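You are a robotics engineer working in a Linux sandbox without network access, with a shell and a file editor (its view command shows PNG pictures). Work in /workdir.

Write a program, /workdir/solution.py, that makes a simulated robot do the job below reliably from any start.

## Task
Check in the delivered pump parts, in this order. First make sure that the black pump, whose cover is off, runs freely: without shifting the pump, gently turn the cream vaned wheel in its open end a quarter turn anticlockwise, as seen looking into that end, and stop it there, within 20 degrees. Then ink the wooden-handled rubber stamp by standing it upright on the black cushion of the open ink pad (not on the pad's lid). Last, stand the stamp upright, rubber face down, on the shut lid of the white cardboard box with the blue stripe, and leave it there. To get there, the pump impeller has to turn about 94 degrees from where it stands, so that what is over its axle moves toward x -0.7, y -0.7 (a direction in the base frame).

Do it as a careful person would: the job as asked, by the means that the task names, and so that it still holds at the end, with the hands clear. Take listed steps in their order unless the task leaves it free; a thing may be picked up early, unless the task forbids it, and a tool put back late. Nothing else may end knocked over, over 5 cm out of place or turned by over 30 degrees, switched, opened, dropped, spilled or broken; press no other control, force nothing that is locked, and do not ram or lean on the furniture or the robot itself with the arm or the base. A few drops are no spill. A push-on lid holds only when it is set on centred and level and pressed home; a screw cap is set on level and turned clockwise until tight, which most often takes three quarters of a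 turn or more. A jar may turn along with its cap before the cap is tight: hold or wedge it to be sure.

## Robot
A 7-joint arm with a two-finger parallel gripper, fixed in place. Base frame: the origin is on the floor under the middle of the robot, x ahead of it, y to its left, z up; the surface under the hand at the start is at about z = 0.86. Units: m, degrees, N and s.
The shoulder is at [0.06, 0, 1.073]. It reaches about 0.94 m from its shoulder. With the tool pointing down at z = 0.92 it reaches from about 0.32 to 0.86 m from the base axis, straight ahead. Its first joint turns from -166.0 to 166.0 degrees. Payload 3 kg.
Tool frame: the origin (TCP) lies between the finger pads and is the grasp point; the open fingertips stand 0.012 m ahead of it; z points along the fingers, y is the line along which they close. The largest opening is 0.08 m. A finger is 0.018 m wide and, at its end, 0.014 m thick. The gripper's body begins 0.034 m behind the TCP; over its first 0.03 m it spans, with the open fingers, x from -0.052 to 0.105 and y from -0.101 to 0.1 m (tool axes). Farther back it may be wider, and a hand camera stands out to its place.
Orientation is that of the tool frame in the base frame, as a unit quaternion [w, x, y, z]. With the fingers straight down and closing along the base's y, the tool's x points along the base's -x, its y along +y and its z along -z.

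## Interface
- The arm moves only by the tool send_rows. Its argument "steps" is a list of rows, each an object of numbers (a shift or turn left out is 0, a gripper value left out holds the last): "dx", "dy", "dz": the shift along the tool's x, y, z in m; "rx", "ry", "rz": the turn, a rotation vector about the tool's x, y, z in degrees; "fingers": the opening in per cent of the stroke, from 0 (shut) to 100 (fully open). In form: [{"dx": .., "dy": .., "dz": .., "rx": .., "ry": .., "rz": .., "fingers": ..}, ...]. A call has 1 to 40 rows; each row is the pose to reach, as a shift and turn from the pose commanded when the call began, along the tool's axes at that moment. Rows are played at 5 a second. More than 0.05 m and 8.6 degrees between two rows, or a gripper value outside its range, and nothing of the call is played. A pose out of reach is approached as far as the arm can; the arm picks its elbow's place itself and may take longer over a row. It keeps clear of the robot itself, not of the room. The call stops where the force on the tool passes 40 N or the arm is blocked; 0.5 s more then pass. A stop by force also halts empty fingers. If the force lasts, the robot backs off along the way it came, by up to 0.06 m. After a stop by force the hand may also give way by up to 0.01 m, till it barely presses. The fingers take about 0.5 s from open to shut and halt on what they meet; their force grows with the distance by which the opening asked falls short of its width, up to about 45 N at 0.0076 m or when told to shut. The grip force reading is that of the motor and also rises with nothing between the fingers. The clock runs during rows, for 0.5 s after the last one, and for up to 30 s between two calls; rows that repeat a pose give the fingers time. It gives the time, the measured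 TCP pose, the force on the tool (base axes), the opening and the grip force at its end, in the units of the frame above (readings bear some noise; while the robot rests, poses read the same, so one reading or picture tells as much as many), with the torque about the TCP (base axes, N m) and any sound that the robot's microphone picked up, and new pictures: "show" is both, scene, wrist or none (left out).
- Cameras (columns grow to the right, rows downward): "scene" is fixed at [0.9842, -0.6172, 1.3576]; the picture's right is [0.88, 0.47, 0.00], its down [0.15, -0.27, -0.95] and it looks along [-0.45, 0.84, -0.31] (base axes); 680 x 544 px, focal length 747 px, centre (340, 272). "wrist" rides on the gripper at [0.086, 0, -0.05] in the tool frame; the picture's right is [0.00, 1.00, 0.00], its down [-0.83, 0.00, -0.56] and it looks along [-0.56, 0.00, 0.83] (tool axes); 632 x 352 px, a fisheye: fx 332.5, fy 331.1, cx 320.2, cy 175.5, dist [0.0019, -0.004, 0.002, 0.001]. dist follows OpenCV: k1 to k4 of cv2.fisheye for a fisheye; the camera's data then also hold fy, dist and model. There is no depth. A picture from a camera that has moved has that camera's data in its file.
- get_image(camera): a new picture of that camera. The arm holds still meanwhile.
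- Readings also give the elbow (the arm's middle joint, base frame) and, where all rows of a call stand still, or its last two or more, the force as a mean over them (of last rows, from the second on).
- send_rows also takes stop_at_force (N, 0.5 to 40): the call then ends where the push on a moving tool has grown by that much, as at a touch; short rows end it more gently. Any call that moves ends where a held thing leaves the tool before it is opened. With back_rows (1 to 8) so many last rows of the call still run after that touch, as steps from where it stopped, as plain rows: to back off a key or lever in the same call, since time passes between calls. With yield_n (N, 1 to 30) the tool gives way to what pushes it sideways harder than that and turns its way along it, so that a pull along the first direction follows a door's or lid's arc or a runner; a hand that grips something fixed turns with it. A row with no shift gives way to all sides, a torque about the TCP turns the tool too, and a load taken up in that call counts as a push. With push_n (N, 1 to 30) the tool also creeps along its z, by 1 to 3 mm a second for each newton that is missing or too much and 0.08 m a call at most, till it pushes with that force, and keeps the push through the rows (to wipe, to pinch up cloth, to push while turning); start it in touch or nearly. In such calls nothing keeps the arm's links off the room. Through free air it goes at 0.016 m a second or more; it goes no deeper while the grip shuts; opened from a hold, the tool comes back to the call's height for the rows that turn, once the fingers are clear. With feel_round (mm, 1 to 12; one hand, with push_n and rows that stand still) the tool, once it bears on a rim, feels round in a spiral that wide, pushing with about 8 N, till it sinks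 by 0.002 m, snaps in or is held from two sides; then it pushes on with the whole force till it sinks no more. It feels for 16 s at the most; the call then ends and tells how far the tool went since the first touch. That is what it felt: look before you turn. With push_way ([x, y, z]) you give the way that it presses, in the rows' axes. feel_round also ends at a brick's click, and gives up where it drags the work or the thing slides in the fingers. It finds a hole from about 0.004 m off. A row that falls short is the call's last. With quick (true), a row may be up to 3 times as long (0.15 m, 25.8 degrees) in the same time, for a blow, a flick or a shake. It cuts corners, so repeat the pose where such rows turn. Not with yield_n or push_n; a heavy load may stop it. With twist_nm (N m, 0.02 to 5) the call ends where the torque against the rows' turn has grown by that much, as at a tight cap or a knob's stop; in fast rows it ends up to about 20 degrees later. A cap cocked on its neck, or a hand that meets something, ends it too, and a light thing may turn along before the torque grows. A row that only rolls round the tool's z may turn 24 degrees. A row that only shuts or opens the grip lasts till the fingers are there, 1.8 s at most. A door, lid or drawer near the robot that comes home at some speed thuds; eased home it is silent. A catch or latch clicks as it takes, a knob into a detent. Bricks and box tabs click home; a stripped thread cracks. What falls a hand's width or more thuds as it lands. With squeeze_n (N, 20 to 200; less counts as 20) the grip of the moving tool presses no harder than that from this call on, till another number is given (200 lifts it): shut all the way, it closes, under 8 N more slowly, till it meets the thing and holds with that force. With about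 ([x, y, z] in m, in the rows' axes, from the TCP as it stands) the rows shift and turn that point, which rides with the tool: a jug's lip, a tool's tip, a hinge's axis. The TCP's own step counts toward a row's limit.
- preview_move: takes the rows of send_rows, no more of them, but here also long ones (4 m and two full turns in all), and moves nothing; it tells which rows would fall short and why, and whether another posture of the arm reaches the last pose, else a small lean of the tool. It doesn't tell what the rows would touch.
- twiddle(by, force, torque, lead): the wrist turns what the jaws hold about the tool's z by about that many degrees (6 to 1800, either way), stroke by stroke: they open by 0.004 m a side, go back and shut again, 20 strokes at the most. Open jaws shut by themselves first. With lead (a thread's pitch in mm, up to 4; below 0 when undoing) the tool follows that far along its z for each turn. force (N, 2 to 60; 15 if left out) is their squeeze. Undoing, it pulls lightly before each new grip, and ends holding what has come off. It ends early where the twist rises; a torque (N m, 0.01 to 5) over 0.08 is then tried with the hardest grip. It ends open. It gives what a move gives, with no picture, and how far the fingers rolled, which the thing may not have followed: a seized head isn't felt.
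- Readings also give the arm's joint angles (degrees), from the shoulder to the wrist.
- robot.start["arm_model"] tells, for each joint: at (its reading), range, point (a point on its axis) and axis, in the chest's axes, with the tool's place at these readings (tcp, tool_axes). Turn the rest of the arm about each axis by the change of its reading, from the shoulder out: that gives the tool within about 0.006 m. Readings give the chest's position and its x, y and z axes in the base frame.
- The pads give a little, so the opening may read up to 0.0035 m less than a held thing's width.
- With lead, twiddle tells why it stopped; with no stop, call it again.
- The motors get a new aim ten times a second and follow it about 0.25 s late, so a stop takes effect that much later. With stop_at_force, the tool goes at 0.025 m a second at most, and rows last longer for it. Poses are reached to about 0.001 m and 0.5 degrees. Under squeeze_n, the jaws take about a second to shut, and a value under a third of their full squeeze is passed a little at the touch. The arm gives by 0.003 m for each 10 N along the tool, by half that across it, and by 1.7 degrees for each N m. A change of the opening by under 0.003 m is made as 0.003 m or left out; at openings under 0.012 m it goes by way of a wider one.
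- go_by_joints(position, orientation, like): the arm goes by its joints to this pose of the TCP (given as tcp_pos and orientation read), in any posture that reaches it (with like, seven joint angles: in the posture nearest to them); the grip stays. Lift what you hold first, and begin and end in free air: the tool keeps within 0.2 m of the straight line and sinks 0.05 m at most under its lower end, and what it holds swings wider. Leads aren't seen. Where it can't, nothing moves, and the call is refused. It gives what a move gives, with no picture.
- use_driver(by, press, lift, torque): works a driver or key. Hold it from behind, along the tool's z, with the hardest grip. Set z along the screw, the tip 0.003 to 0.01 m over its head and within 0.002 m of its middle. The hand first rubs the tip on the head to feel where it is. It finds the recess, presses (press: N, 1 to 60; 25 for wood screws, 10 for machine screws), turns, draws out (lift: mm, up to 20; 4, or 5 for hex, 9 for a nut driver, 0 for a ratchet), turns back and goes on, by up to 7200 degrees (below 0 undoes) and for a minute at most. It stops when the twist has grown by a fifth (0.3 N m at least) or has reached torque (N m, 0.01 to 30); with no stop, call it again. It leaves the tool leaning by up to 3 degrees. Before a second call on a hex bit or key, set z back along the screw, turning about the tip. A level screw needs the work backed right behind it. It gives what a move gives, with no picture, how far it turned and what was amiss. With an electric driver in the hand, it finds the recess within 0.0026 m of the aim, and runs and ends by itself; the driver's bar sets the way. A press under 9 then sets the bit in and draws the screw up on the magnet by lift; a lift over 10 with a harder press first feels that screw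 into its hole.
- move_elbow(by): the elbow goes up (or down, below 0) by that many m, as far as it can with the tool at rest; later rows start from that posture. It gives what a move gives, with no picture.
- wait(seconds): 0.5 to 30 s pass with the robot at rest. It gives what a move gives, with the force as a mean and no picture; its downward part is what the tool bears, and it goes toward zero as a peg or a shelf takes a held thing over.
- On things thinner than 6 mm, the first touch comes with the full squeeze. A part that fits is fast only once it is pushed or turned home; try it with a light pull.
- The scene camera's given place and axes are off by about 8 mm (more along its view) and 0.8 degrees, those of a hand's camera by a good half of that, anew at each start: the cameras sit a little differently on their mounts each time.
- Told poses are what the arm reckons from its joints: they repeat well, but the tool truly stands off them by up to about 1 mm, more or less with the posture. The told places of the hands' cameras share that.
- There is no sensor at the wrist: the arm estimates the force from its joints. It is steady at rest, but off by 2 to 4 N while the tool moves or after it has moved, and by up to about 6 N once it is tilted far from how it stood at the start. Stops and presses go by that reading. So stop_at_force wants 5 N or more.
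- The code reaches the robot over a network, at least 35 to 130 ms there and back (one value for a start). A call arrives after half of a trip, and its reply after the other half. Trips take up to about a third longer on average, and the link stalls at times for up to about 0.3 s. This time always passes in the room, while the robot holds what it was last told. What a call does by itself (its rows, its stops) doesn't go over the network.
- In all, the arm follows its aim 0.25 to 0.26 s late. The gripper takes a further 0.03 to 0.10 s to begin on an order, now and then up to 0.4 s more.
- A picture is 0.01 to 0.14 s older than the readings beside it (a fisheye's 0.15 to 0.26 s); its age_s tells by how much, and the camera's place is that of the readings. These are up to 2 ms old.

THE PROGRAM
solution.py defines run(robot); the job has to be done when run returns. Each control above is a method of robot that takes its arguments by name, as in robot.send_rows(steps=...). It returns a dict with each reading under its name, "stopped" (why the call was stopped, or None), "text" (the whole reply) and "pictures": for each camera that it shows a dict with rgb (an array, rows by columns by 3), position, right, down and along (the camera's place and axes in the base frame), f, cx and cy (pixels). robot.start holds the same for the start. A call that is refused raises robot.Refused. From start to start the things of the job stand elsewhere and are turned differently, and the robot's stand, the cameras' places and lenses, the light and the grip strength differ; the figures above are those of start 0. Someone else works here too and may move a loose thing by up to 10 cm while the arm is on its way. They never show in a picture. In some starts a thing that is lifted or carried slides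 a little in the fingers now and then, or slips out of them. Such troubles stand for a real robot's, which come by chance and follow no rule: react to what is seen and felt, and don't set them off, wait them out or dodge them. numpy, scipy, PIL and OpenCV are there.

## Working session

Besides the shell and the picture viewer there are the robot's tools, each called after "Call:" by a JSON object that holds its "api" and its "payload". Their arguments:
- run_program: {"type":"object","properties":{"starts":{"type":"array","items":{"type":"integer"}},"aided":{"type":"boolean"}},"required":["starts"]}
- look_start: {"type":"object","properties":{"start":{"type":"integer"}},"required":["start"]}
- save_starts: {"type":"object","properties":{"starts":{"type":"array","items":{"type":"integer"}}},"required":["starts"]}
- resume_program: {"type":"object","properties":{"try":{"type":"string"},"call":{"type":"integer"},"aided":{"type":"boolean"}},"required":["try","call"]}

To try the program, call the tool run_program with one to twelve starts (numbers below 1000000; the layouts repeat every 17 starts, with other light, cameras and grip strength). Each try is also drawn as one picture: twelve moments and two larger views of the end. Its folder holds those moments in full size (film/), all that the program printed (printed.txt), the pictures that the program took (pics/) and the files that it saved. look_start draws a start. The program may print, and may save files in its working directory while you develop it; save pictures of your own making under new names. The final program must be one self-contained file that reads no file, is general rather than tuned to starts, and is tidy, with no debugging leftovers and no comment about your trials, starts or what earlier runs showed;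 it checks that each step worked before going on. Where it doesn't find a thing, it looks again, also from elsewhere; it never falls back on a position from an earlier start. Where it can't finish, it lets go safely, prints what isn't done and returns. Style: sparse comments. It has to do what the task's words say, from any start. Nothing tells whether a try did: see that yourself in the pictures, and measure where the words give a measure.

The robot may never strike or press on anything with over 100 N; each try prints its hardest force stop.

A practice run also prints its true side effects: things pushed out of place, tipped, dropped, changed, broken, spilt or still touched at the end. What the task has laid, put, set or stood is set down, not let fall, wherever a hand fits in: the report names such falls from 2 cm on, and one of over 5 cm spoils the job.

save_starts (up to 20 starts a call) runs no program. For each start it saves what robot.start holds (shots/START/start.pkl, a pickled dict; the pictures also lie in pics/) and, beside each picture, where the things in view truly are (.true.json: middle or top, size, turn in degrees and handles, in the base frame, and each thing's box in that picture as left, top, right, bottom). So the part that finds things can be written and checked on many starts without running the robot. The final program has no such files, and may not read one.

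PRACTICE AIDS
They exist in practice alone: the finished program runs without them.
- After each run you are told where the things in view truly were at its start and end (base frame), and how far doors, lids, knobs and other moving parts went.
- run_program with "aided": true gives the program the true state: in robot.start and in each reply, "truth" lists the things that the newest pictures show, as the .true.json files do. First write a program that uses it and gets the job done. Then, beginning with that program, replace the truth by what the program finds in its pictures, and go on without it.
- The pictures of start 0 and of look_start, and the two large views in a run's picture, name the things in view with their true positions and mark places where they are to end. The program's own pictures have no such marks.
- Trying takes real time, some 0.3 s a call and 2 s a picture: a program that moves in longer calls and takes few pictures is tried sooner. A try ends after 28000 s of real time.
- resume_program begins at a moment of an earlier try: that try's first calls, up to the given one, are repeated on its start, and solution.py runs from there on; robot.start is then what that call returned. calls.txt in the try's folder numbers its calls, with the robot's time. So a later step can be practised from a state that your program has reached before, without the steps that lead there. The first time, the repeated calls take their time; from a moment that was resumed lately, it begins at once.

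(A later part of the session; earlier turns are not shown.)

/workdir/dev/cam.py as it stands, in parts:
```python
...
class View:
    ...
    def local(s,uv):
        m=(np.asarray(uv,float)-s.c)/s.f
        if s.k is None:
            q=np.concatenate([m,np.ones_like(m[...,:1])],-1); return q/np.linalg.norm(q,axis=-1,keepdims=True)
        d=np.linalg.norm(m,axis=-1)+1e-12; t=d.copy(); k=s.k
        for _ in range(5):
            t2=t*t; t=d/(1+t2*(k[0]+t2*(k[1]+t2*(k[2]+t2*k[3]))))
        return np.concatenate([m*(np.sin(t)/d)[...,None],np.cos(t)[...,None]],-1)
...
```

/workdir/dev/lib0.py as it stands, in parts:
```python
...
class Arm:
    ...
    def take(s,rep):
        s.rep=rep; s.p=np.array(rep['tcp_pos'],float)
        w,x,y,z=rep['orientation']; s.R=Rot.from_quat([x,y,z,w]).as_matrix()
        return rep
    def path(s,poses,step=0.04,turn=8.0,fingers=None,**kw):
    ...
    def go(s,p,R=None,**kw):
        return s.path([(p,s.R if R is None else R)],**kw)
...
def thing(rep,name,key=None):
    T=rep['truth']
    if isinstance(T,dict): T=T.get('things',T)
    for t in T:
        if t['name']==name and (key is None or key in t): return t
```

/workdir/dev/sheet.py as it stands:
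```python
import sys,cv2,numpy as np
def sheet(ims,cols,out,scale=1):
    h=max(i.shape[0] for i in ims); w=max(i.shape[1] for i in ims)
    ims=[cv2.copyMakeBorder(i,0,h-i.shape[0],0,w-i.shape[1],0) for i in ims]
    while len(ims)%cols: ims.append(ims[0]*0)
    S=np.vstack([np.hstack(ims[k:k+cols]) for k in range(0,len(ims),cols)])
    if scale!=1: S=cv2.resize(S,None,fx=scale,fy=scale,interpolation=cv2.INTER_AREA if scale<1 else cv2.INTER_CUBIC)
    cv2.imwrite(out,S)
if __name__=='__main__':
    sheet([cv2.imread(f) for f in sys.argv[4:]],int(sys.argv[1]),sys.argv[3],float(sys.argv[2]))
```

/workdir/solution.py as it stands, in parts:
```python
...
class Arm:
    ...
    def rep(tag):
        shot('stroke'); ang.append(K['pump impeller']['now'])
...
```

Call:
{"api": "run_program", "payload": {"starts": [0,2,3,4,5,6], "aided": true}}

```text
start 0: the program ran to its end; ended at 87 s after 74 calls; force stops 0; side effects: none; picture: runs/004_start0/film.png
truly, at the start (base frame, m): pump impeller middle [0.243, 0.62, 0.918], turned to -3.9 degrees (shut 0.0, open 360.0); rubber stamp middle [0.686, 0.357, 0.899], turned -144.0 degrees; ink pad top [0.623, 0.186, 0.874], turned -176.0 degrees; taper plug box lid middle [0.566, 0.558, 0.914], turned to -0.0 degrees (shut 0.0, open 150.0); small wing nut middle [0.235, 0.577, 0.945], turned 45.0 degrees; small wing nut middle [0.28, 0.622, 0.954], turned 45.0 degrees; small wing nut middle [0.241, 0.583, 0.881], turned 45.0 degrees; ink pad middle [0.626, 0.15, 0.868], turned -176.0 degrees; lock washer box lid middle [0.463, 0.603, 0.903], turned to -0.0 degrees (shut 0.0, open 150.0); lock washer box middle [0.464, 0.604, 0.881], turned -55.0 degrees; small wing nut middle [0.286, 0.628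, 0.89], turned 45.0 degrees; taper plug box middle [0.564, 0.556, 0.887], turned -46.0 degrees; cap screw box lid middle [0.514, 0.636, 0.915], turned to -0.0 degrees (shut 0.0, open 150.0); cap screw box middle [0.512, 0.635, 0.887], turned -48.0 degrees; pump head middle [0.734, 0.282, 0.886], turned -45.0 degrees
truly, at the end (base frame, m): pump impeller middle [0.243, 0.62, 0.918], turned to 83.8 degrees (shut 0.0, open 360.0); rubber stamp middle [0.566, 0.558, 0.954], turned 134.0 degrees; ink pad top [0.623, 0.186, 0.874], turned -176.0 degrees; taper plug box lid middle [0.566, 0.558, 0.914], turned to -0.0 degrees (shut 0.0, open 150.0); cap screw box lid middle [0.514, 0.636, 0.915], turned to -0.0 degrees (shut 0.0, open 150.0); taper plug box middle [0.564, 0.556, 0.887], turned -46.0 degrees; lock washer box lid middle [0.463, 0.603, 0.903], turned to -0.0 degrees (shut 0.0, open 150.0); cap screw box middle [0.512, 0.635, 0.887], turned -48.0 degrees; lock washer box middle [0.464, 0.604, 0.881], turned -55.0 degrees; rusty cup brush middle [0.569, 0.709, 0.898], turned -155.0 degrees; clamp arm middle [0.704, 0.602, 0.894], turned to -0.0 degrees (shut 0.0, open 90.0); stripping disc middle [0.637, 0.676, 0.905], turned -46.0 degrees; old file handle middle [0.688, 0.654, 0.878], turned -44.0 degrees; clamp lever middle [0.699, 0.601, 0.869], turned to -0.0 degrees (shut 0.0, open 40.0); toggle clamp middle [0.745, 0.631, 0.882], turned -55.0 degrees; wool polishing bonnet middle [0.73, 0.745, 0.938], turned -46.0 degrees
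truly, parts that move: pump impeller turns from 0 (shut) to 360 (open) degrees: -3.9 at the start, -3.9 to 83.8 on the way, 83.8 at the end; taper plug box lid turns from 0 (shut) to 150 (open) degrees: -0 at the start, -0 to -0 on the way, -0 at the end; lock washer box lid turns from 0 (shut) to 150 (open) degrees: -0 at the start, -0 to -0 on the way, -0 at the end; cap screw box lid turns from 0 (shut) to 150 (open) degrees: -0 at the start, -0 to -0 on the way, -0 at the end; clamp arm turns from 0 (shut) to 90 (open) degrees: -0 at the start, -0 to -0 on the way, -0 at the end; clamp lever turns from 0 (shut) to 40 (open) degrees: -0 at the start, -0 to -0 on the way, -0 at the end; button slides from 0 (shut) to 2 (open) mm: -0 at the start, -0 to -0 on the way, -0 at the end
[-3.9, 34.5, 61.4, 83.8]
lift 61.5 0.0296 45.0 [0. 0. 0.] 0 -144.0 [0.9, 0.978]
overpad 65.2 0.0296 44.8 [-0.  0.  0.] 0 -176.0 [0.913, 0.992]
STOPPED stopped in row 8: the force on the tool changed by as much as was aske 68.2
onpad 70.3 0.0597 0.0 [-0.    -0.001  0.   ] 0 -176.0 [0.874, 0.952]
lift 74.9 0.0296 45.0 [ 0.001 -0.    -0.   ] 0 -176.0 [0.939, 1.017]
overbox 80.5 0.0296 45.3 [ 0. -0.  0.] 0 134.0 [0.939, 1.018]
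STOPPED stopped in row 6: the force on the tool changed by as much as was aske 83.3
done 86.8 0.08 0.1 [0.001 0.    0.1  ] 0 134.0 [0.915, 0.993]

start 2: the program ran to its end; ended at 91 s after 74 calls; force stops 0; side effects: none; picture: runs/004_start2/film.png
truly, at the start (base frame, m): pump impeller middle [0.279, 0.584, 0.918], turned to -3.9 degrees (shut 0.0, open 360.0); rubber stamp middle [0.66, 0.272, 0.899], turned -107.0 degrees; ink pad top [0.461, 0.3, 0.874], turned 77.0 degrees; taper plug box lid middle [0.602, 0.522, 0.914], turned to -0.0 degrees (shut 0.0, open 150.0); small wing nut middle [0.27, 0.541, 0.945], turned 45.0 degrees; water pump middle [0.222, 0.641, 0.912], turned 45.0 degrees; small wing nut middle [0.316, 0.587, 0.954], turned 45.0 degrees; small wing nut middle [0.277, 0.548, 0.881], turned 45.0 degrees; small wing nut middle [0.322, 0.593, 0.89], turned 45.0 degrees
truly, at the end (base frame, m): pump impeller middle [0.279, 0.584, 0.918], turned to 84.5 degrees (shut 0.0, open 360.0); rubber stamp middle [0.601, 0.522, 0.954], turned -45.0 degrees; ink pad top [0.461, 0.3, 0.874], turned 77.0 degrees; taper plug box lid middle [0.602, 0.522, 0.914], turned to -0.0 degrees (shut 0.0, open 150.0); cap screw box lid middle [0.55, 0.601, 0.915], turned to -0.0 degrees (shut 0.0, open 150.0); taper plug box middle [0.6, 0.521, 0.887], turned -46.0 degrees; lock washer box lid middle [0.498, 0.567, 0.903], turned to -0.0 degrees (shut 0.0, open 150.0); cap screw box middle [0.548, 0.599, 0.887], turned -48.0 degrees; lock washer box middle [0.5, 0.569, 0.881], turned -55.0 degrees; rusty cup brush middle [0.605, 0.673, 0.898], turned -155.0 degrees; stripping disc middle [0.672, 0.64, 0.905], turned -46.0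 degrees; clamp arm middle [0.74, 0.566, 0.894], turned to -0.0 degrees (shut 0.0, open 90.0); old file handle middle [0.724, 0.618, 0.878], turned -44.0 degrees; clamp lever middle [0.735, 0.565, 0.869], turned to -0.0 degrees (shut 0.0, open 40.0); toggle clamp middle [0.781, 0.596, 0.882], turned -56.0 degrees; wool polishing bonnet middle [0.765, 0.71, 0.938], turned -46.0 degrees
truly, parts that move: pump impeller turns from 0 (shut) to 360 (open) degrees: -3.9 at the start, -3.9 to 84.5 on the way, 84.5 at the end; taper plug box lid turns from 0 (shut) to 150 (open) degrees: -0 at the start, -0 to -0 on the way, -0 at the end; lock washer box lid turns from 0 (shut) to 150 (open) degrees: -0 at the start, -0 to -0 on the way, -0 at the end; cap screw box lid turns from 0 (shut) to 150 (open) degrees: -0 at the start, -0 to -0 on the way, -0 at the end; clamp arm turns from 0 (shut) to 90 (open) degrees: -0 at the start, -0 to -0 on the way, -0 at the end; clamp lever turns from 0 (shut) to 40 (open) degrees: -0 at the start, -0 to -0 on the way, -0 at the end; button slides from 0 (shut) to 2 (open) mm: -0 at the start, -0 to -0 on the way, -0 at the end
[-3.9, 35.2, 61.9, 84.5]
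lift 65.2 0.0297 43.1 [-0.     0.     0.001] 0 -107.0 [0.899, 0.977]
overpad 69.2 0.0297 43.6 [0. 0. 0.] 1 -103.0 [0.913, 0.992]
STOPPED stopped in row 8: the force on the tool changed by as much as was aske 72.2
onpad 74.4 0.0597 0.1 [-0.001 -0.     0.001] 0 -103.0 [0.874, 0.952]
lift 79.2 0.0296 42.5 [ 0.    -0.     0.001] 0 -103.0 [0.938, 1.016]
overbox 83.8 0.0296 42.7 [ 0.    -0.     0.001] 1 -45.0 [0.938, 1.017]
STOPPED stopped in row 7: the force on the tool changed by as much as was aske 86.9
done 90.5 0.0798 0.0 [-0.001  0.     0.1  ] 0 -45.0 [0.915, 0.993]

start 3: the program ran to its end; ended at 97 s after 74 calls; force stops 0; side effects: none; picture: runs/004_start3/film.png
truly, at the start (base frame, m): pump impeller middle [0.208, 0.584, 0.918], turned to -3.9 degrees (shut 0.0, open 360.0); rubber stamp middle [0.564, 0.313, 0.899], turned 11.0 degrees; ink pad top [0.566, 0.097, 0.874], turned 56.0 degrees; taper plug box lid middle [0.531, 0.522, 0.914], turned to -0.0 degrees (shut 0.0, open 150.0); small wing nut middle [0.245, 0.587, 0.954], turned 45.0 degrees; small wing nut middle [0.2, 0.541, 0.945], turned 45.0 degrees; lock washer box lid middle [0.427, 0.567, 0.903], turned to -0.0 degrees (shut 0.0, open 150.0); small wing nut middle [0.251, 0.593, 0.89], turned 45.0 degrees; lock washer box middle [0.429, 0.569, 0.881], turned -55.0 degrees; cap screw box lid middle [0.479, 0.601, 0.915], turned to -0.0 degrees (shut 0.0, open 150.0); small wing nut middle [0.206, 0.548, 0.881], turned 45.0 degrees; taper plug box middle [0.529, 0.521, 0.887], turned -46.0 degrees; cap screw box middle [0.477, 0.599, 0.887], turned -48.0 degrees; water pump middle [0.151, 0.641, 0.912], turned 45.0 degrees; rusty cup brush middle [0.534,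 0.673, 0.898], turned -155.0 degrees; screw bag middle [0.448, 0.755, 0.871], turned -45.0 degrees
truly, at the end (base frame, m): pump impeller middle [0.208, 0.584, 0.918], turned to 86.7 degrees (shut 0.0, open 360.0); rubber stamp middle [0.531, 0.522, 0.954], turned -45.0 degrees; ink pad top [0.566, 0.097, 0.874], turned 57.0 degrees; taper plug box lid middle [0.531, 0.522, 0.914], turned to -0.0 degrees (shut 0.0, open 150.0); cap screw box lid middle [0.479, 0.601, 0.915], turned to -0.0 degrees (shut 0.0, open 150.0); taper plug box middle [0.529, 0.521, 0.887], turned -46.0 degrees; lock washer box lid middle [0.427, 0.567, 0.903], turned to -0.0 degrees (shut 0.0, open 150.0); cap screw box middle [0.477, 0.599, 0.887], turned -48.0 degrees; lock washer box middle [0.429, 0.569, 0.881], turned -55.0 degrees; rusty cup brush middle [0.534, 0.673, 0.898], turned -155.0 degrees; clamp arm middle [0.669, 0.566, 0.894], turned to -0.0 degrees (shut 0.0, open 90.0); stripping disc middle [0.602, 0.64, 0.905], turned -46.0 degrees; old file handle middle [0.653, 0.618, 0.878], turned -44.0 degrees; clamp lever middle [0.664, 0.565, 0.869], turned to -0.0 degrees (shut 0.0, open 40.0); toggle clamp middle [0.71, 0.596, 0.882], turned -56.0 degrees; wool polishing bonnet middle [0.694, 0.71, 0.938], turned -46.0 degrees
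truly, parts that move: pump impeller turns from 0 (shut) to 360 (open) degrees: -3.9 at the start, -3.9 to 86.7 on the way, 86.7 at the end; taper plug box lid turns from 0 (shut) to 150 (open) degrees: -0 at the start, -0 to -0 on the way, -0 at the end; lock washer box lid turns from 0 (shut) to 150 (open) degrees: -0 at the start, -0 to -0 on the way, -0 at the end; cap screw box lid turns from 0 (shut) to 150 (open) degrees: -0 at the start, -0 to -0 on the way, -0 at the end; clamp arm turns from 0 (shut) to 90 (open) degrees: -0 at the start, -0 to -0 on the way, -0 at the end; clamp lever turns from 0 (shut) to 40 (open) degrees: -0 at the start, -0 to -0 on the way, -0 at the end; button slides from 0 (shut) to 2 (open) mm: -0 at the start, -0 to -0 on the way, -0 at the end; parts scale tare button slides from 0 (shut) to 2 (open) mm: -0 at the start, -0 to -0 on the way, -0 at the end
[-3.9, 32.3, 60.6, 86.7]
lift 68.0 0.0295 39.1 [ 0.001 -0.001 -0.   ] 0 11.0 [0.9, 0.978]
overpad 73.5 0.0295 39.1 [ 0.    -0.001  0.   ] 0 -123.0 [0.914, 0.993]
STOPPED stopped in row 8: the force on the tool changed by as much as was aske 76.8
onpad 79.1 0.0595 0.1 [ 0. -0. -0.] 0 -123.0 [0.874, 0.952]
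lift 83.6 0.0297 39.0 [-0. -0. -0.] 0 -123.0 [0.939, 1.017]
overbox 90.0 0.0297 38.8 [ 0.    -0.     0.001] 0 -45.0 [0.94, 1.018]
STOPPED stopped in row 7: the force on the tool changed by as much as was aske 93.1
done 96.9 0.0798 0.0 [-0.001 -0.     0.099] 0 -45.0 [0.915, 0.993]

start 4: the program ran to its end; ended at 85 s after 74 calls; force stops 0; side effects: none; picture: runs/004_start4/film.png
truly, at the start (base frame, m): pump impeller middle [0.208, 0.584, 0.918], turned to -3.9 degrees (shut 0.0, open 360.0); rubber stamp middle [0.593, 0.366, 0.899], turned -33.0 degrees; ink pad top [0.392, 0.217, 0.874], turned 39.0 degrees; taper plug box lid middle [0.531, 0.523, 0.914], turned to -0.0 degrees (shut 0.0, open 150.0); ink pad middle [0.37, 0.245, 0.868], turned 39.0 degrees; pump head middle [0.699, 0.247, 0.886], turned -45.0 degrees
truly, at the end (base frame, m): pump impeller middle [0.208, 0.584, 0.918], turned to 79.6 degrees (shut 0.0, open 360.0); rubber stamp middle [0.529, 0.525, 0.954], turned -43.0 degrees; ink pad top [0.393, 0.217, 0.874], turned 39.0 degrees; taper plug box lid middle [0.531, 0.523, 0.914], turned to -0.0 degrees (shut 0.0, open 150.0); cap screw box lid middle [0.479, 0.601, 0.915], turned to -0.0 degrees (shut 0.0, open 150.0); taper plug box middle [0.529, 0.521, 0.887], turned -46.0 degrees; lock washer box lid middle [0.427, 0.567, 0.903], turned to -0.0 degrees (shut 0.0, open 150.0); cap screw box middle [0.477, 0.6, 0.887], turned -48.0 degrees; rusty cup brush middle [0.534, 0.674, 0.898], turned -155.0 degrees; lock washer box middle [0.429, 0.569, 0.881], turned -55.0 degrees; clamp arm middle [0.669, 0.567, 0.894], turned to -0.0 degrees (shut 0.0, open 90.0); stripping disc middle [0.601,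 0.641, 0.905], turned -46.0 degrees; old file handle middle [0.653, 0.618, 0.878], turned -44.0 degrees; clamp lever middle [0.664, 0.565, 0.869], turned to -0.0 degrees (shut 0.0, open 40.0); toggle clamp middle [0.71, 0.596, 0.882], turned -55.0 degrees; wool polishing bonnet middle [0.694, 0.71, 0.938], turned -46.0 degrees
truly, parts that move: pump impeller turns from 0 (shut) to 360 (open) degrees: -3.9 at the start, -3.9 to 79.6 on the way, 79.6 at the end; taper plug box lid turns from 0 (shut) to 150 (open) degrees: -0 at the start, -0 to -0 on the way, -0 at the end; lock washer box lid turns from 0 (shut) to 150 (open) degrees: -0 at the start, -0 to -0 on the way, -0 at the end; cap screw box lid turns from 0 (shut) to 150 (open) degrees: -0 at the start, -0 to -0 on the way, -0 at the end; clamp arm turns from 0 (shut) to 90 (open) degrees: -0 at the start, -0 to -0 on the way, -0 at the end; clamp lever turns from 0 (shut) to 40 (open) degrees: -0 at the start, -0 to -0 on the way, -0 at the end
[-3.9, 31.8, 61.9, 79.6]
lift 59.7 0.0296 40.2 [ 0.  0. -0.] 0 -33.0 [0.9, 0.978]
overpad 64.1 0.0296 40.4 [ 0. -0. -0.] 0 40.0 [0.914, 0.992]
STOPPED stopped in row 8: the force on the tool changed by as much as was aske 67.0
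onpad 69.1 0.0598 0.1 [-0. -0. -0.] 0 40.0 [0.874, 0.952]
lift 73.2 0.0296 39.9 [0.001 0.    0.   ] 0 40.0 [0.939, 1.017]
overbox 78.3 0.0294 40.1 [-0.001 -0.     0.001] 4 -42.0 [0.936, 1.018]
STOPPED stopped in row 7: the force on the tool changed by as much as was aske 81.3
done 84.7 0.0801 0.1 [-0.001  0.003  0.102] 0 -43.0 [0.915, 0.993]

start 5: the program ran to its end; ended at 89 s after 74 calls; force stops 0; side effects: none; picture: runs/004_start5/film.png
truly, at the start (base frame, m): pump impeller middle [0.279, 0.584, 0.918], turned to -3.9 degrees (shut 0.0, open 360.0); rubber stamp middle [0.499, 0.287, 0.899], turned -151.0 degrees; ink pad top [0.52, 0.152, 0.874], turned -49.0 degrees; taper plug box lid middle [0.602, 0.522, 0.914], turned to -0.0 degrees (shut 0.0, open 150.0); ink pad middle [0.547, 0.175, 0.868], turned -49.0 degrees; pump head middle [0.77, 0.246, 0.886], turned -45.0 degrees
truly, at the end (base frame, m): pump impeller middle [0.279, 0.584, 0.918], turned to 83.8 degrees (shut 0.0, open 360.0); rubber stamp middle [0.6, 0.524, 0.954], turned 139.0 degrees; ink pad top [0.52, 0.152, 0.874], turned -49.0 degrees; taper plug box lid middle [0.602, 0.522, 0.914], turned to -0.0 degrees (shut 0.0, open 150.0); cap screw box lid middle [0.55, 0.601, 0.915], turned to -0.0 degrees (shut 0.0, open 150.0); taper plug box middle [0.6, 0.521, 0.887], turned -46.0 degrees; lock washer box lid middle [0.498, 0.567, 0.903], turned to -0.0 degrees (shut 0.0, open 150.0); cap screw box middle [0.548, 0.599, 0.887], turned -48.0 degrees; rusty cup brush middle [0.605, 0.673, 0.898], turned -155.0 degrees; lock washer box middle [0.5, 0.569, 0.881], turned -55.0 degrees; clamp arm middle [0.74, 0.566, 0.894], turned to -0.0 degrees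 (shut 0.0, open 90.0); stripping disc middle [0.672, 0.64, 0.905], turned -46.0 degrees; old file handle middle [0.724, 0.618, 0.878], turned -44.0 degrees; clamp lever middle [0.735, 0.565, 0.869], turned to -0.0 degrees (shut 0.0, open 40.0); toggle clamp middle [0.781, 0.596, 0.882], turned -56.0 degrees; wool polishing bonnet middle [0.765, 0.71, 0.938], turned -46.0 degrees
truly, parts that move: pump impeller turns from 0 (shut) to 360 (open) degrees: -3.9 at the start, -3.9 to 83.8 on the way, 83.8 at the end; taper plug box lid turns from 0 (shut) to 150 (open) degrees: -0 at the start, -0 to -0 on the way, -0 at the end; lock washer box lid turns from 0 (shut) to 150 (open) degrees: -0 at the start, -0 to -0 on the way, -0 at the end; cap screw box lid turns from 0 (shut) to 150 (open) degrees: -0 at the start, -0 to -0 on the way, -0 at the end; clamp arm turns from 0 (shut) to 90 (open) degrees: -0 at the start, -0 to -0 on the way, -0 at the end; clamp lever turns from 0 (shut) to 40 (open) degrees: -0 at the start, -0 to -0 on the way, -0 at the end; button slides from 0 (shut) to 2 (open) mm: -0 at the start, -0 to -0 on the way, -0 at the end
[-3.9, 34.9, 61.6, 83.8]
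lift 64.0 0.0297 36.2 [0. 0. 0.] 0 -151.0 [0.9, 0.978]
overpad 67.9 0.0297 36.2 [-0.     0.     0.001] 0 131.0 [0.913, 0.992]
STOPPED stopped in row 7: the force on the tool changed by as much as was aske 70.8
onpad 73.0 0.0597 0.0 [ 0. -0.  0.] 0 131.0 [0.874, 0.952]
lift 77.1 0.0297 36.0 [-0.     0.     0.001] 0 131.0 [0.938, 1.016]
overbox 82.7 0.0294 36.1 [-0.    -0.001  0.001] 3 139.0 [0.935, 1.017]
STOPPED stopped in row 7: the force on the tool changed by as much as was aske 85.7
done 89.2 0.0797 0.0 [-0.     0.003  0.102] 0 139.0 [0.915, 0.993]

start 6: the program ran to its end; ended at 80 s after 67 calls; force stops 0; side effects: stamp tipped; stamp was dropped, not set down; picture: runs/004_start6/film.png
truly, at the start (base frame, m): pump impeller middle [0.208, 0.584, 0.918], turned to -3.9 degrees (shut 0.0, open 360.0); rubber stamp middle [0.566, 0.349, 0.899], turned 71.0 degrees; ink pad top [0.473, 0.275, 0.874], turned -164.0 degrees; taper plug box lid middle [0.531, 0.523, 0.914], turned to -0.0 degrees (shut 0.0, open 150.0); small wing nut middle [0.199, 0.541, 0.945], turned 45.0 degrees; small wing nut middle [0.245, 0.587, 0.954], turned 45.0 degrees; small wing nut middle [0.206, 0.548, 0.881], turned 45.0 degrees; small wing nut middle [0.251, 0.593, 0.89], turned 45.0 degrees; lock washer box lid middle [0.427, 0.567, 0.903], turned to -0.0 degrees (shut 0.0, open 150.0); water pump middle [0.151, 0.641, 0.912], turned 45.0 degrees; lock washer box middle [0.429, 0.569, 0.881], turned -55.0 degrees; cap screw box lid middle [0.479, 0.601, 0.915], turned to -0.0 degrees (shut 0.0, open 150.0); cap screw box middle [0.477, 0.6, 0.887], turned -48.0 degrees; ink pad middle [0.483, 0.241, 0.868], turned -164.0 degrees; taper plug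 box middle [0.529, 0.521, 0.887], turned -46.0 degrees
truly, at the end (base frame, m): pump impeller middle [0.208, 0.584, 0.918], turned to 24.5 degrees (shut 0.0, open 360.0); rubber stamp middle [0.559, 0.353, 0.876], turned 118.0 degrees; ink pad top [0.473, 0.275, 0.874], turned -164.0 degrees; taper plug box lid middle [0.531, 0.523, 0.914], turned to -0.0 degrees (shut 0.0, open 150.0); ink pad middle [0.483, 0.241, 0.868], turned -164.0 degrees; pump head middle [0.699, 0.247, 0.886], turned -45.0 degrees; taper plug box middle [0.529, 0.521, 0.887], turned -46.0 degrees; lock washer box lid middle [0.427, 0.567, 0.903], turned to -0.0 degrees (shut 0.0, open 150.0); lock washer box middle [0.429, 0.569, 0.881], turned -55.0 degrees; cap screw box lid middle [0.479, 0.601, 0.915], turned to -0.0 degrees (shut 0.0, open 150.0); cap screw box middle [0.477, 0.6, 0.887], turned -48.0 degrees; clamp arm middle [0.669, 0.567, 0.894], turned to -0.0 degrees (shut 0.0, open 90.0); clamp lever middle [0.664, 0.565, 0.869], turned to -0.0 degrees (shut 0.0, open 40.0); small wing nut middle [0.199, 0.541, 0.945], turned 45.0 degrees; small wing nut middle [0.245, 0.587, 0.954], turned 45.0 degrees; old file handle middle [0.653, 0.618, 0.878], turned -44.0 degrees
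truly, parts that move: pump impeller turns from 0 (shut) to 360 (open) degrees: -3.9 at the start, -3.9 to 34 on the way, 24.5 at the end; taper plug box lid turns from 0 (shut) to 150 (open) degrees: -0 at the start, -0 to -0 on the way, -0 at the end; lock washer box lid turns from 0 (shut) to 150 (open) degrees: -0 at the start, -0 to -0 on the way, -0 at the end; cap screw box lid turns from 0 (shut) to 150 (open) degrees: -0 at the start, -0 to -0 on the way, -0 at the end; clamp lever turns from 0 (shut) to 40 (open) degrees: -0 at the start, -0 to -0 on the way, -0 at the end; clamp arm turns from 0 (shut) to 90 (open) degrees: -0 at the start, -0 to -0 on the way, -0 at the end
STOPPED stopped in row 3: the force on the tool changed by as much as was aske 30.5
[-3.9, 34.0, 33.9, 24.5]
lift 62.8 0.0301 27.1 [-0.    -0.     0.001] 0 71.0 [0.9, 0.978]
overpad 68.0 0.0297 27.1 [-0.     0.     0.001] 3 -167.0 [0.912, 0.993]
STOPPED stopped in row 7: the force on the tool changed by as much as was aske 71.1
onpad 73.4 0.0598 0.2 [-0.001 -0.001  0.003] 0 -167.0 [0.874, 0.952]
lift 78.4 0.0 21.1 [-0.057 -0.124  0.124] 89 118.0 [0.859, 0.892]
```

```bash
cd /workdir; cat runs/004_start6/printed.txt; tail -22 runs/004_start6/calls.txt; python3 - <<'E'
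import sys; sys.path.insert(0,'dev')
from sheet import sheet
import pickle
L=pickle.load(open('runs/004_start6/log.pkl','rb'))
ims=[l['pic']['rgb'][...,::-1].copy() for l in L if l['tag'] in('stroke','pre','lift','overpad','onpad')]
sheet(ims,3,'v/a.png')
E
```

```text
STOPPED stopped in row 3: the force on the tool changed by as much as was aske 30.5
[-3.9, 34.0, 33.9, 24.5]
lift 62.8 0.0301 27.1 [-0.    -0.     0.001] 0 71.0 [0.9, 0.978]
overpad 68.0 0.0297 27.1 [-0.     0.     0.001] 3 -167.0 [0.912, 0.993]
STOPPED stopped in row 7: the force on the tool changed by as much as was aske 71.1
onpad 73.4 0.0598 0.2 [-0.001 -0.001  0.003] 0 -167.0 [0.874, 0.952]
lift 78.4 0.0 21.1 [-0.057 -0.124  0.124] 89 118.0 [0.859, 0.892]
46 54.9 s get_image
47 57.2 s send_rows
48 58.4 s wait
49 58.6 s get_image
50 59.9 s send_rows
51 61.5 s send_rows
52 62.8 s wait
53 62.9 s get_image
54 66.8 s send_rows
55 68.0 s wait
56 68.2 s get_image
57 69.1 s send_rows
58 71.1 s send_rows
59 72.1 s send_rows
60 73.4 s wait
61 73.5 s get_image
62 75.1 s send_rows
63 77.2 s send_rows
64 78.4 s wait
65 78.6 s get_image
66 79.8 s wait
67 80.0 s get_image
```

View /workdir/v/a.png

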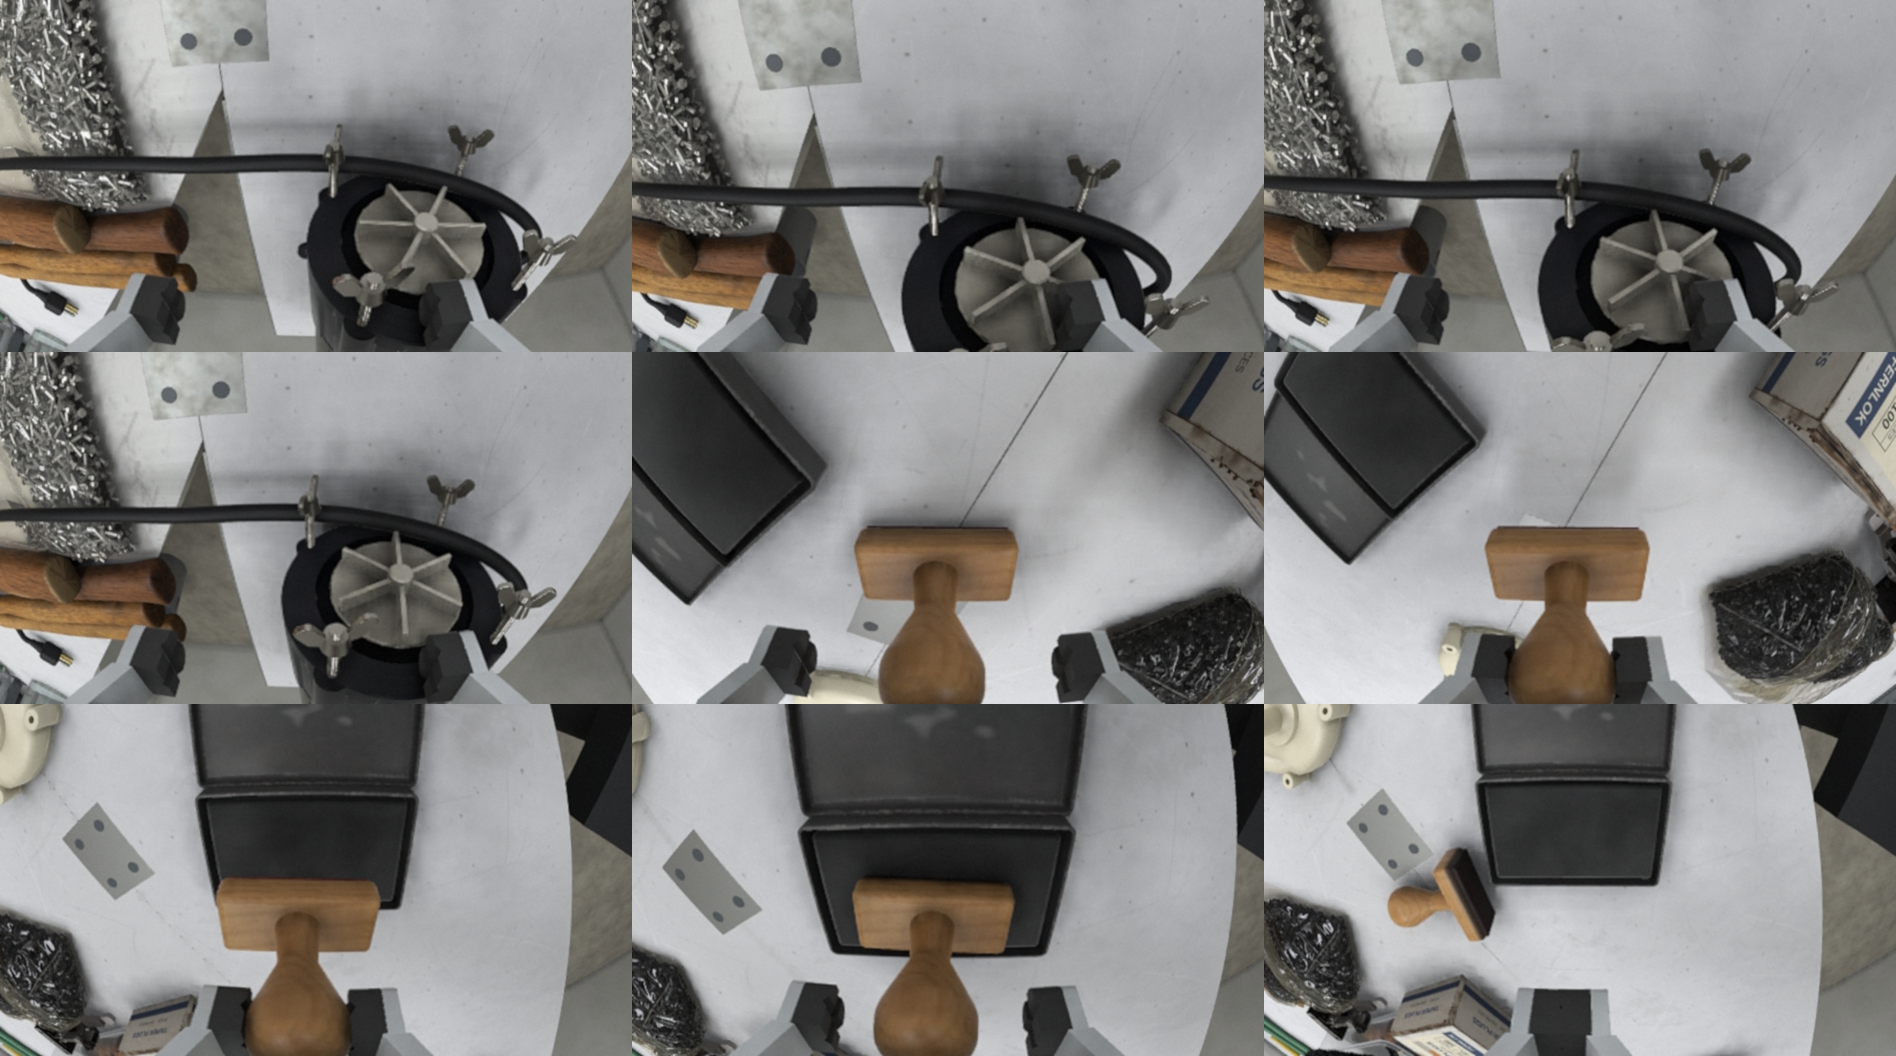

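View /workdir/runs/004_start6/film.png

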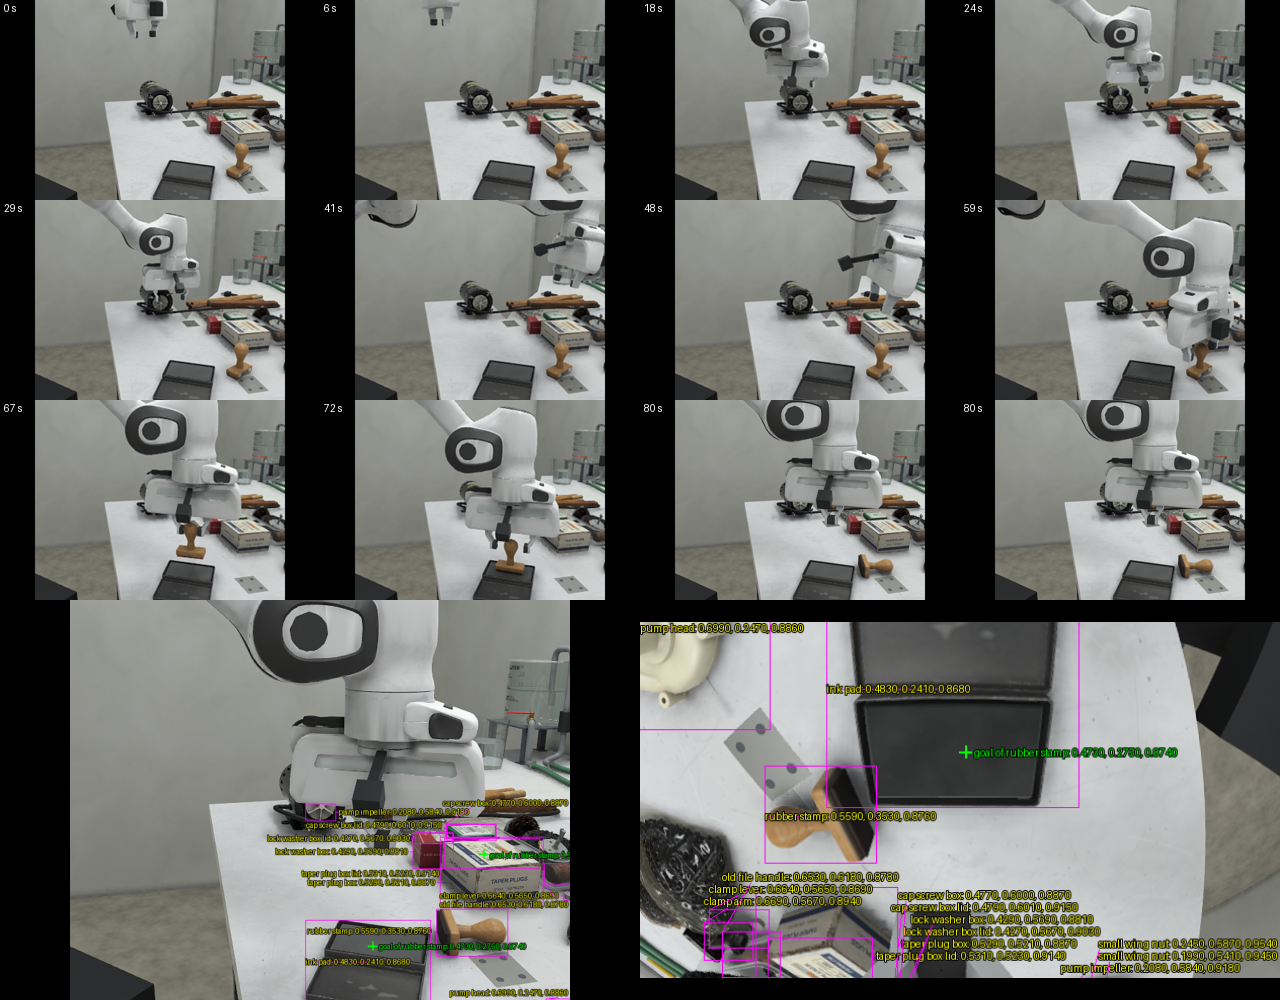

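```bash
cd /workdir; cat > dev/e4.py <<'E'
def run(robot):
    A=Arm(robot)
    def st(tag):
        t=thing(A.rep,'rubber stamp')
        print(tag,A.rep['time_s'],A.p,A.rep['width'],A.rep['gripper_force'],A.rep['force'],t and (t['centre'],t['tilt'],t['yaw']),A.rep['stopped'],[l for l in A.rep['text'].split('\n') if 'sound' in l or 'hear' in l])
    A.go(A.p,fingers=0); st('shut')
    p=A.p.copy()
    for k in range(1,8):
        A.go(p+[0,0,0.01*k]); st('up')
    for k in range(4):
        A.take(robot.wait(seconds=0.5)); st('wait')
E
cat dev/lib0.py dev/e4.py > solution.py
python3 - <<'E'
import pickle,numpy as np
L=pickle.load(open('/workdir/runs/004_start6/log.pkl','rb'))
for l in L[-5:-1]: print(l['tag'],l['p'],l['q'],[t for t in l['truth'] if t['name']=='rubber stamp'])
E
```

```text
lift [0.5656 0.3482 0.9607] [91.2, 36.1, -64.2, 109.4, 38.2, 59.1, 29.2] [{'name': 'rubber stamp', 'centre': [0.566, 0.348, 0.939], 'size': [0.062, 0.032, 0.078], 'yaw': 71.0, 'tilt': 0, 'foot_top_z': [0.9, 0.978], 'handles': [[0.566, 0.348, 0.96]]}]
overpad [0.4732 0.275  0.9751] [95.4, -2.6, -61.8, 135.4, -2.8, 45.9, -70.2] [{'name': 'rubber stamp', 'centre': [0.474, 0.276, 0.952], 'size': [0.062, 0.032, 0.078], 'yaw': -167.0, 'tilt': 3, 'foot_top_z': [0.912, 0.993], 'handles': [[0.473, 0.275, 0.974]]}]
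onpad [0.4729 0.276  0.9376] [98.1, 6.5, -64.0, 136.9, 8.7, 40.7, -78.4] [{'name': 'rubber stamp', 'centre': [0.474, 0.277, 0.913], 'size': [0.062, 0.032, 0.078], 'yaw': -167.0, 'tilt': 0, 'foot_top_z': [0.874, 0.952], 'handles': [[0.474, 0.277, 0.935]]}]
lift [0.4734 0.2756 1.0002] [97.1, -7.6, -62.7, 133.8, -9.1, 50.0, -65.5] [{'name': 'rubber stamp', 'centre': [0.559, 0.353, 0.876], 'size': [0.062, 0.032, 0.078], 'yaw': 118.0, 'tilt': 89, 'foot_top_z': [0.859, 0.892], 'handles': [[0.578, 0.364, 0.876]]}]
```

Call:
{"api": "resume_program", "payload": {"try": "004_start6", "call": 61, "aided": true}}

```text
start 6: the program ran to its end; ended at 86 s after 12 calls; force stops 0; side effects: stamp is still touched; picture: runs/005_start6/film.png
truly, at the start (base frame, m): pump impeller middle [0.208, 0.584, 0.918], turned to -3.9 degrees (shut 0.0, open 360.0); rubber stamp middle [0.566, 0.349, 0.899], turned 71.0 degrees; ink pad top [0.473, 0.275, 0.874], turned -164.0 degrees; taper plug box lid middle [0.531, 0.523, 0.914], turned to -0.0 degrees (shut 0.0, open 150.0); small wing nut middle [0.199, 0.541, 0.945], turned 45.0 degrees; small wing nut middle [0.245, 0.587, 0.954], turned 45.0 degrees; small wing nut middle [0.206, 0.548, 0.881], turned 45.0 degrees; small wing nut middle [0.251, 0.593, 0.89], turned 45.0 degrees; lock washer box lid middle [0.427, 0.567, 0.903], turned to -0.0 degrees (shut 0.0, open 150.0); water pump middle [0.151, 0.641, 0.912], turned 45.0 degrees; lock washer box middle [0.429, 0.569, 0.881], turned -55.0 degrees; cap screw box lid middle [0.479, 0.601, 0.915], turned to -0.0 degrees (shut 0.0, open 150.0); cap screw box middle [0.477, 0.6, 0.887], turned -48.0 degrees; ink pad middle [0.483, 0.241, 0.868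], turned -164.0 degrees; taper plug box middle [0.529, 0.521, 0.887], turned -46.0 degrees
truly, at the end (base frame, m): pump impeller middle [0.208, 0.584, 0.918], turned to 24.5 degrees (shut 0.0, open 360.0); rubber stamp middle [0.473, 0.276, 0.978], turned -168.0 degrees; ink pad top [0.473, 0.275, 0.874], turned -164.0 degrees; taper plug box lid middle [0.531, 0.523, 0.914], turned to -0.0 degrees (shut 0.0, open 150.0); ink pad middle [0.483, 0.241, 0.868], turned -164.0 degrees; pump head middle [0.699, 0.247, 0.886], turned -45.0 degrees; taper plug box middle [0.529, 0.521, 0.887], turned -46.0 degrees; lock washer box lid middle [0.427, 0.567, 0.903], turned to -0.0 degrees (shut 0.0, open 150.0); lock washer box middle [0.429, 0.569, 0.881], turned -55.0 degrees; cap screw box lid middle [0.479, 0.601, 0.915], turned to -0.0 degrees (shut 0.0, open 150.0); cap screw box middle [0.477, 0.6, 0.887], turned -48.0 degrees; clamp arm middle [0.669, 0.567, 0.894], turned to -0.0 degrees (shut 0.0, open 90.0); clamp lever middle [0.664, 0.565, 0.869], turned to -0.0 degrees (shut 0.0, open 40.0); old file handle middle [0.653, 0.618, 0.878], turned -44.0 degrees; small wing nut middle [0.206, 0.548, 0.881], turned 45.0 degrees; small wing nut middle [0.251, 0.593, 0.89], turned 45.0 degrees
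truly, parts that move: pump impeller turns from 0 (shut) to 360 (open) degrees: -3.9 at the start, -3.9 to 34 on the way, 24.5 at the end; taper plug box lid turns from 0 (shut) to 150 (open) degrees: -0 at the start, -0 to -0 on the way, -0 at the end; lock washer box lid turns from 0 (shut) to 150 (open) degrees: -0 at the start, -0 to -0 on the way, -0 at the end; cap screw box lid turns from 0 (shut) to 150 (open) degrees: -0 at the start, -0 to -0 on the way, -0 at the end; clamp arm turns from 0 (shut) to 90 (open) degrees: -0 at the start, -0 to -0 on the way, -0 at the end; clamp lever turns from 0 (shut) to 40 (open) degrees: -0 at the start, -0 to -0 on the way, -0 at the end
shut 74.8 [0.4729 0.2761 0.9379] 0.0297 26.9 [1.4, -0.2, 3.0] ([0.473, 0.277, 0.913], 0, -167.0) None []
up 75.7 [0.4726 0.2761 0.9475] 0.0297 26.8 [-0.1, 1.7, 2.3] ([0.472, 0.277, 0.923], 0, -167.0) None []
up 76.6 [0.473  0.2754 0.9577] 0.0297 26.6 [-0.3, 0.0, 1.2] ([0.473, 0.276, 0.933], 0, -167.0) None []
up 77.4 [0.4733 0.2769 0.9678] 0.0297 27.5 [1.2, 1.5, 1.6] ([0.473, 0.278, 0.943], 0, -167.0) None []
up 78.3 [0.4731 0.2749 0.9783] 0.0297 26.8 [0.7, 2.8, 2.5] ([0.473, 0.276, 0.954], 0, -167.0) None []
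up 79.2 [0.4726 0.2776 0.9881] 0.0297 27.3 [-0.7, 0.4, 0.4] ([0.472, 0.278, 0.963], 0, -167.0) None []
up 80.0 [0.4729 0.2755 0.9974] 0.0318 0.2 [0.1, 2.3, -0.2] ([0.473, 0.276, 0.967], 1, -168.0) None []
up 80.9 [0.4727 0.2758 1.008 ] 0.0297 27.0 [1.5, 0.2, 1.6] ([0.473, 0.277, 0.978], 1, -168.0) None []
wait 82.1 [0.4727 0.2758 1.0079] 0.0297 26.9 [1.5, 0.3, 1.7] ([0.473, 0.276, 0.978], 1, -168.0) None []
wait 83.2 [0.4727 0.2758 1.0079] 0.0297 27.0 [1.5, 0.3, 1.6] ([0.473, 0.276, 0.978], 1, -168.0) None []
wait 84.4 [0.4727 0.2758 1.0079] 0.0297 27.3 [1.5, 0.3, 1.7] ([0.473, 0.276, 0.978], 1, -168.0) None []
wait 85.6 [0.4727 0.2758 1.0079] 0.0297 26.8 [1.5, 0.3, 1.7] ([0.473, 0.276, 0.978], 1, -168.0) None []
```

```bash
cd /workdir/dev; cat > t3.py <<'E'
from cam import *
import glob
def ba2(V):
    sift=cv2.SIFT_create(contrastThreshold=0.02)
    F=[]
    for v in V:
        g=cv2.cvtColor(v.rgb,cv2.COLOR_RGB2GRAY); m=np.full(g.shape,255,np.uint8); m[255:,:230]=0; m[255:,410:]=0
        k,d=sift.detectAndCompute(g,m); F.append((np.array([x.pt for x in k])-0.25,d))
    bf=cv2.BFMatcher(); I=[];J=[];A=[];B=[]
    for i in range(len(V)):
        for j in range(i+1,len(V)):
            ms=[a for a,b in bf.knnMatch(F[i][1],F[j][1],k=2) if a.distance<0.72*b.distance]
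            if len(ms)<8 or np.linalg.norm(V[i].p-V[j].p)<0.02: continue
            a=V[i].local(F[i][0][[m.queryIdx for m in ms]]); b=V[j].local(F[j][0][[m.trainIdx for m in ms]])
            ra=a@V[i].R.T; rb=b@V[j].R.T
            t=V[j].p-V[i].p; c=(ra*rb).sum(1); s=(ra@t-c*(rb@t))/(1-c*c+1e-12); u=s*c-rb@t
            P=V[i].p+s[:,None]*ra; Q=V[j].p+u[:,None]*rb
            ok=(s>0.05)&(u>0.05)&(np.linalg.norm(P-Q,axis=1)<0.015)&(P[:,2]>0.84)&(P[:,2]<1.0)
            if ok.sum()<6: continue
            I+=[i]*ok.sum();J+=[j]*ok.sum();A.append(a[ok]);B.append(b[ok])
    I=np.array(I);J=np.array(J);A=np.vstack(A);B=np.vstack(B)
    n=len(V)
    R0=np.array([v.R0 for v in V]); p0=np.array([v.p0 for v in V])
    def res(x):
        R=R0@Rot.from_rotvec(x[3:6]).as_matrix(); p=p0+R0@x[:3]+x[6:].reshape(n,3)
        a=np.einsum('nij,nj->ni',R[I],A); b=np.einsum('nij,nj->ni',R[J],B); t=p[J]-p[I]
        e=(np.cross(a,b)*t).sum(1)
        return np.concatenate([332*e/np.sqrt((np.cross(t,a)**2).sum(1)+(np.cross(t,b)**2).sum(1)),x[6:]/0.0004*0.5])
    x=np.zeros(6+3*n)
    for sc in (5,2,0.8):
        def f(x):
            r=res(x); m=len(I); r[:m]=np.sign(r[:m])*sc*np.sqrt(np.log1p((r[:m]/sc)**2)); return r
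        r=least_squares(f,x,x_scale=0.003,max_nfev=15); x=r.x
    e=res(x)[:len(I)]
    print('n',len(e),'inl',(abs(e)<1.5).sum(),'med %.2f'%np.median(abs(e)),'fix mm',np.round(x[:3]*1e3,2),'deg',np.round(np.degrees(x[3:6]),2),'sd',np.round(np.sqrt(np.diag(np.linalg.inv(r.jac.T@r.jac)))[:6]*0.5*[1e3,1e3,1e3,57,57,57],2),'dp',np.round(1e3*x[6:].std(),2))
    return x[:6]
out={}
for d in sorted(glob.glob('../runs/00[34]_*')):
    L=[l for l in pickle.load(open(d+'/log.pkl','rb')) if l['cam']=='wrist' and l['tag'] in('survey','wheel','box','pad','stamp','stroke','above','out')]
    print(d,len(L),end=' '); out[d]=ba2([View(l['pic']) for l in L])
pickle.dump(out,open('fix.pkl','wb'))
E
time python3 t3.py
```

```text
../runs/003_start14 14 n 1905 inl 1634 med 0.25 fix mm [ 0.39  1.01 -7.93] deg [-0.08 -0.19  0.49] sd [0.3  0.6  0.69 0.04 0.04 0.05] dp 0.2
../runs/004_start0 15 n 1694 inl 1473 med 0.28 fix mm [ 1.14  1.54 -7.4 ] deg [-0.32  0.1  -0.15] sd [0.31 0.7  0.8  0.04 0.04 0.04] dp 0.16
../runs/004_start2 15 n 1649 inl 1405 med 0.25 fix mm [-0.93  0.84  1.35] deg [-0.32  0.06  0.09] sd [0.35 0.64 0.72 0.04 0.04 0.05] dp 0.14
../runs/004_start3 15 n 1791 inl 1533 med 0.30 fix mm [-0.75  3.89 -1.16] deg [-0.17 -0.09 -0.12] sd [0.39 0.78 0.86 0.04 0.05 0.04] dp 0.18
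../runs/004_start4 15 n 1908 inl 1611 med 0.27 fix mm [6.37 1.69 3.55] deg [-0.19  0.19 -0.1 ] sd [0.42 0.7  0.82 0.04 0.04 0.05] dp 0.16
../runs/004_start5 15 n 1791 inl 1525 med 0.30 fix mm [ 1.1  -1.6  -1.76] deg [-0.32  0.28 -0.3 ] sd [0.33 0.74 0.83 0.04 0.04 0.04] dp 0.18
../runs/004_start6 15 n 2202 inl 1899 med 0.24 fix mm [ 6.05 -2.12 -0.08] deg [-0.38  0.37 -0.48] sd [0.26 0.59 0.66 0.04 0.03 0.05] dp 0.16
real	0m53.513s
user	1m6.573s
sys	0m1.888s
```

Call:
{"api": "save_starts", "payload": {"starts": [17,18,19,20,21,22,23,24,25,26,27,28,29,30,31,32,33,34,35,36]}}

```text
shots/17: start.pkl, pics/000_scene.true.json, pics/000_wrist.true.json
shots/18: start.pkl, pics/000_scene.true.json, pics/000_wrist.true.json
shots/19: start.pkl, pics/000_scene.true.json, pics/000_wrist.true.json
shots/20: start.pkl, pics/000_scene.true.json, pics/000_wrist.true.json
shots/21: start.pkl, pics/000_scene.true.json, pics/000_wrist.true.json
shots/22: start.pkl, pics/000_scene.true.json, pics/000_wrist.true.json
shots/23: start.pkl, pics/000_scene.true.json, pics/000_wrist.true.json
shots/24: start.pkl, pics/000_scene.true.json, pics/000_wrist.true.json
shots/25: start.pkl, pics/000_scene.true.json, pics/000_wrist.true.json
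shots/26: start.pkl, pics/000_scene.true.json, pics/000_wrist.true.json
shots/27: start.pkl, pics/000_scene.true.json, pics/000_wrist.true.json
shots/28: start.pkl, pics/000_scene.true.json, pics/000_wrist.true.json
shots/29: start.pkl, pics/000_scene.true.json, pics/000_wrist.true.json
shots/30: start.pkl, pics/000_scene.true.json, pics/000_wrist.true.json
shots/31: start.pkl, pics/000_scene.true.json, pics/000_wrist.true.json
shots/32: start.pkl, pics/000_scene.true.json, pics/000_wrist.true.json
shots/33: start.pkl, pics/000_scene.true.json, pics/000_wrist.true.json
shots/34: start.pkl, pics/000_scene.true.json, pics/000_wrist.true.json
shots/35: start.pkl, pics/000_scene.true.json, pics/000_wrist.true.json
shots/36: start.pkl, pics/000_scene.true.json, pics/000_wrist.true.json
```

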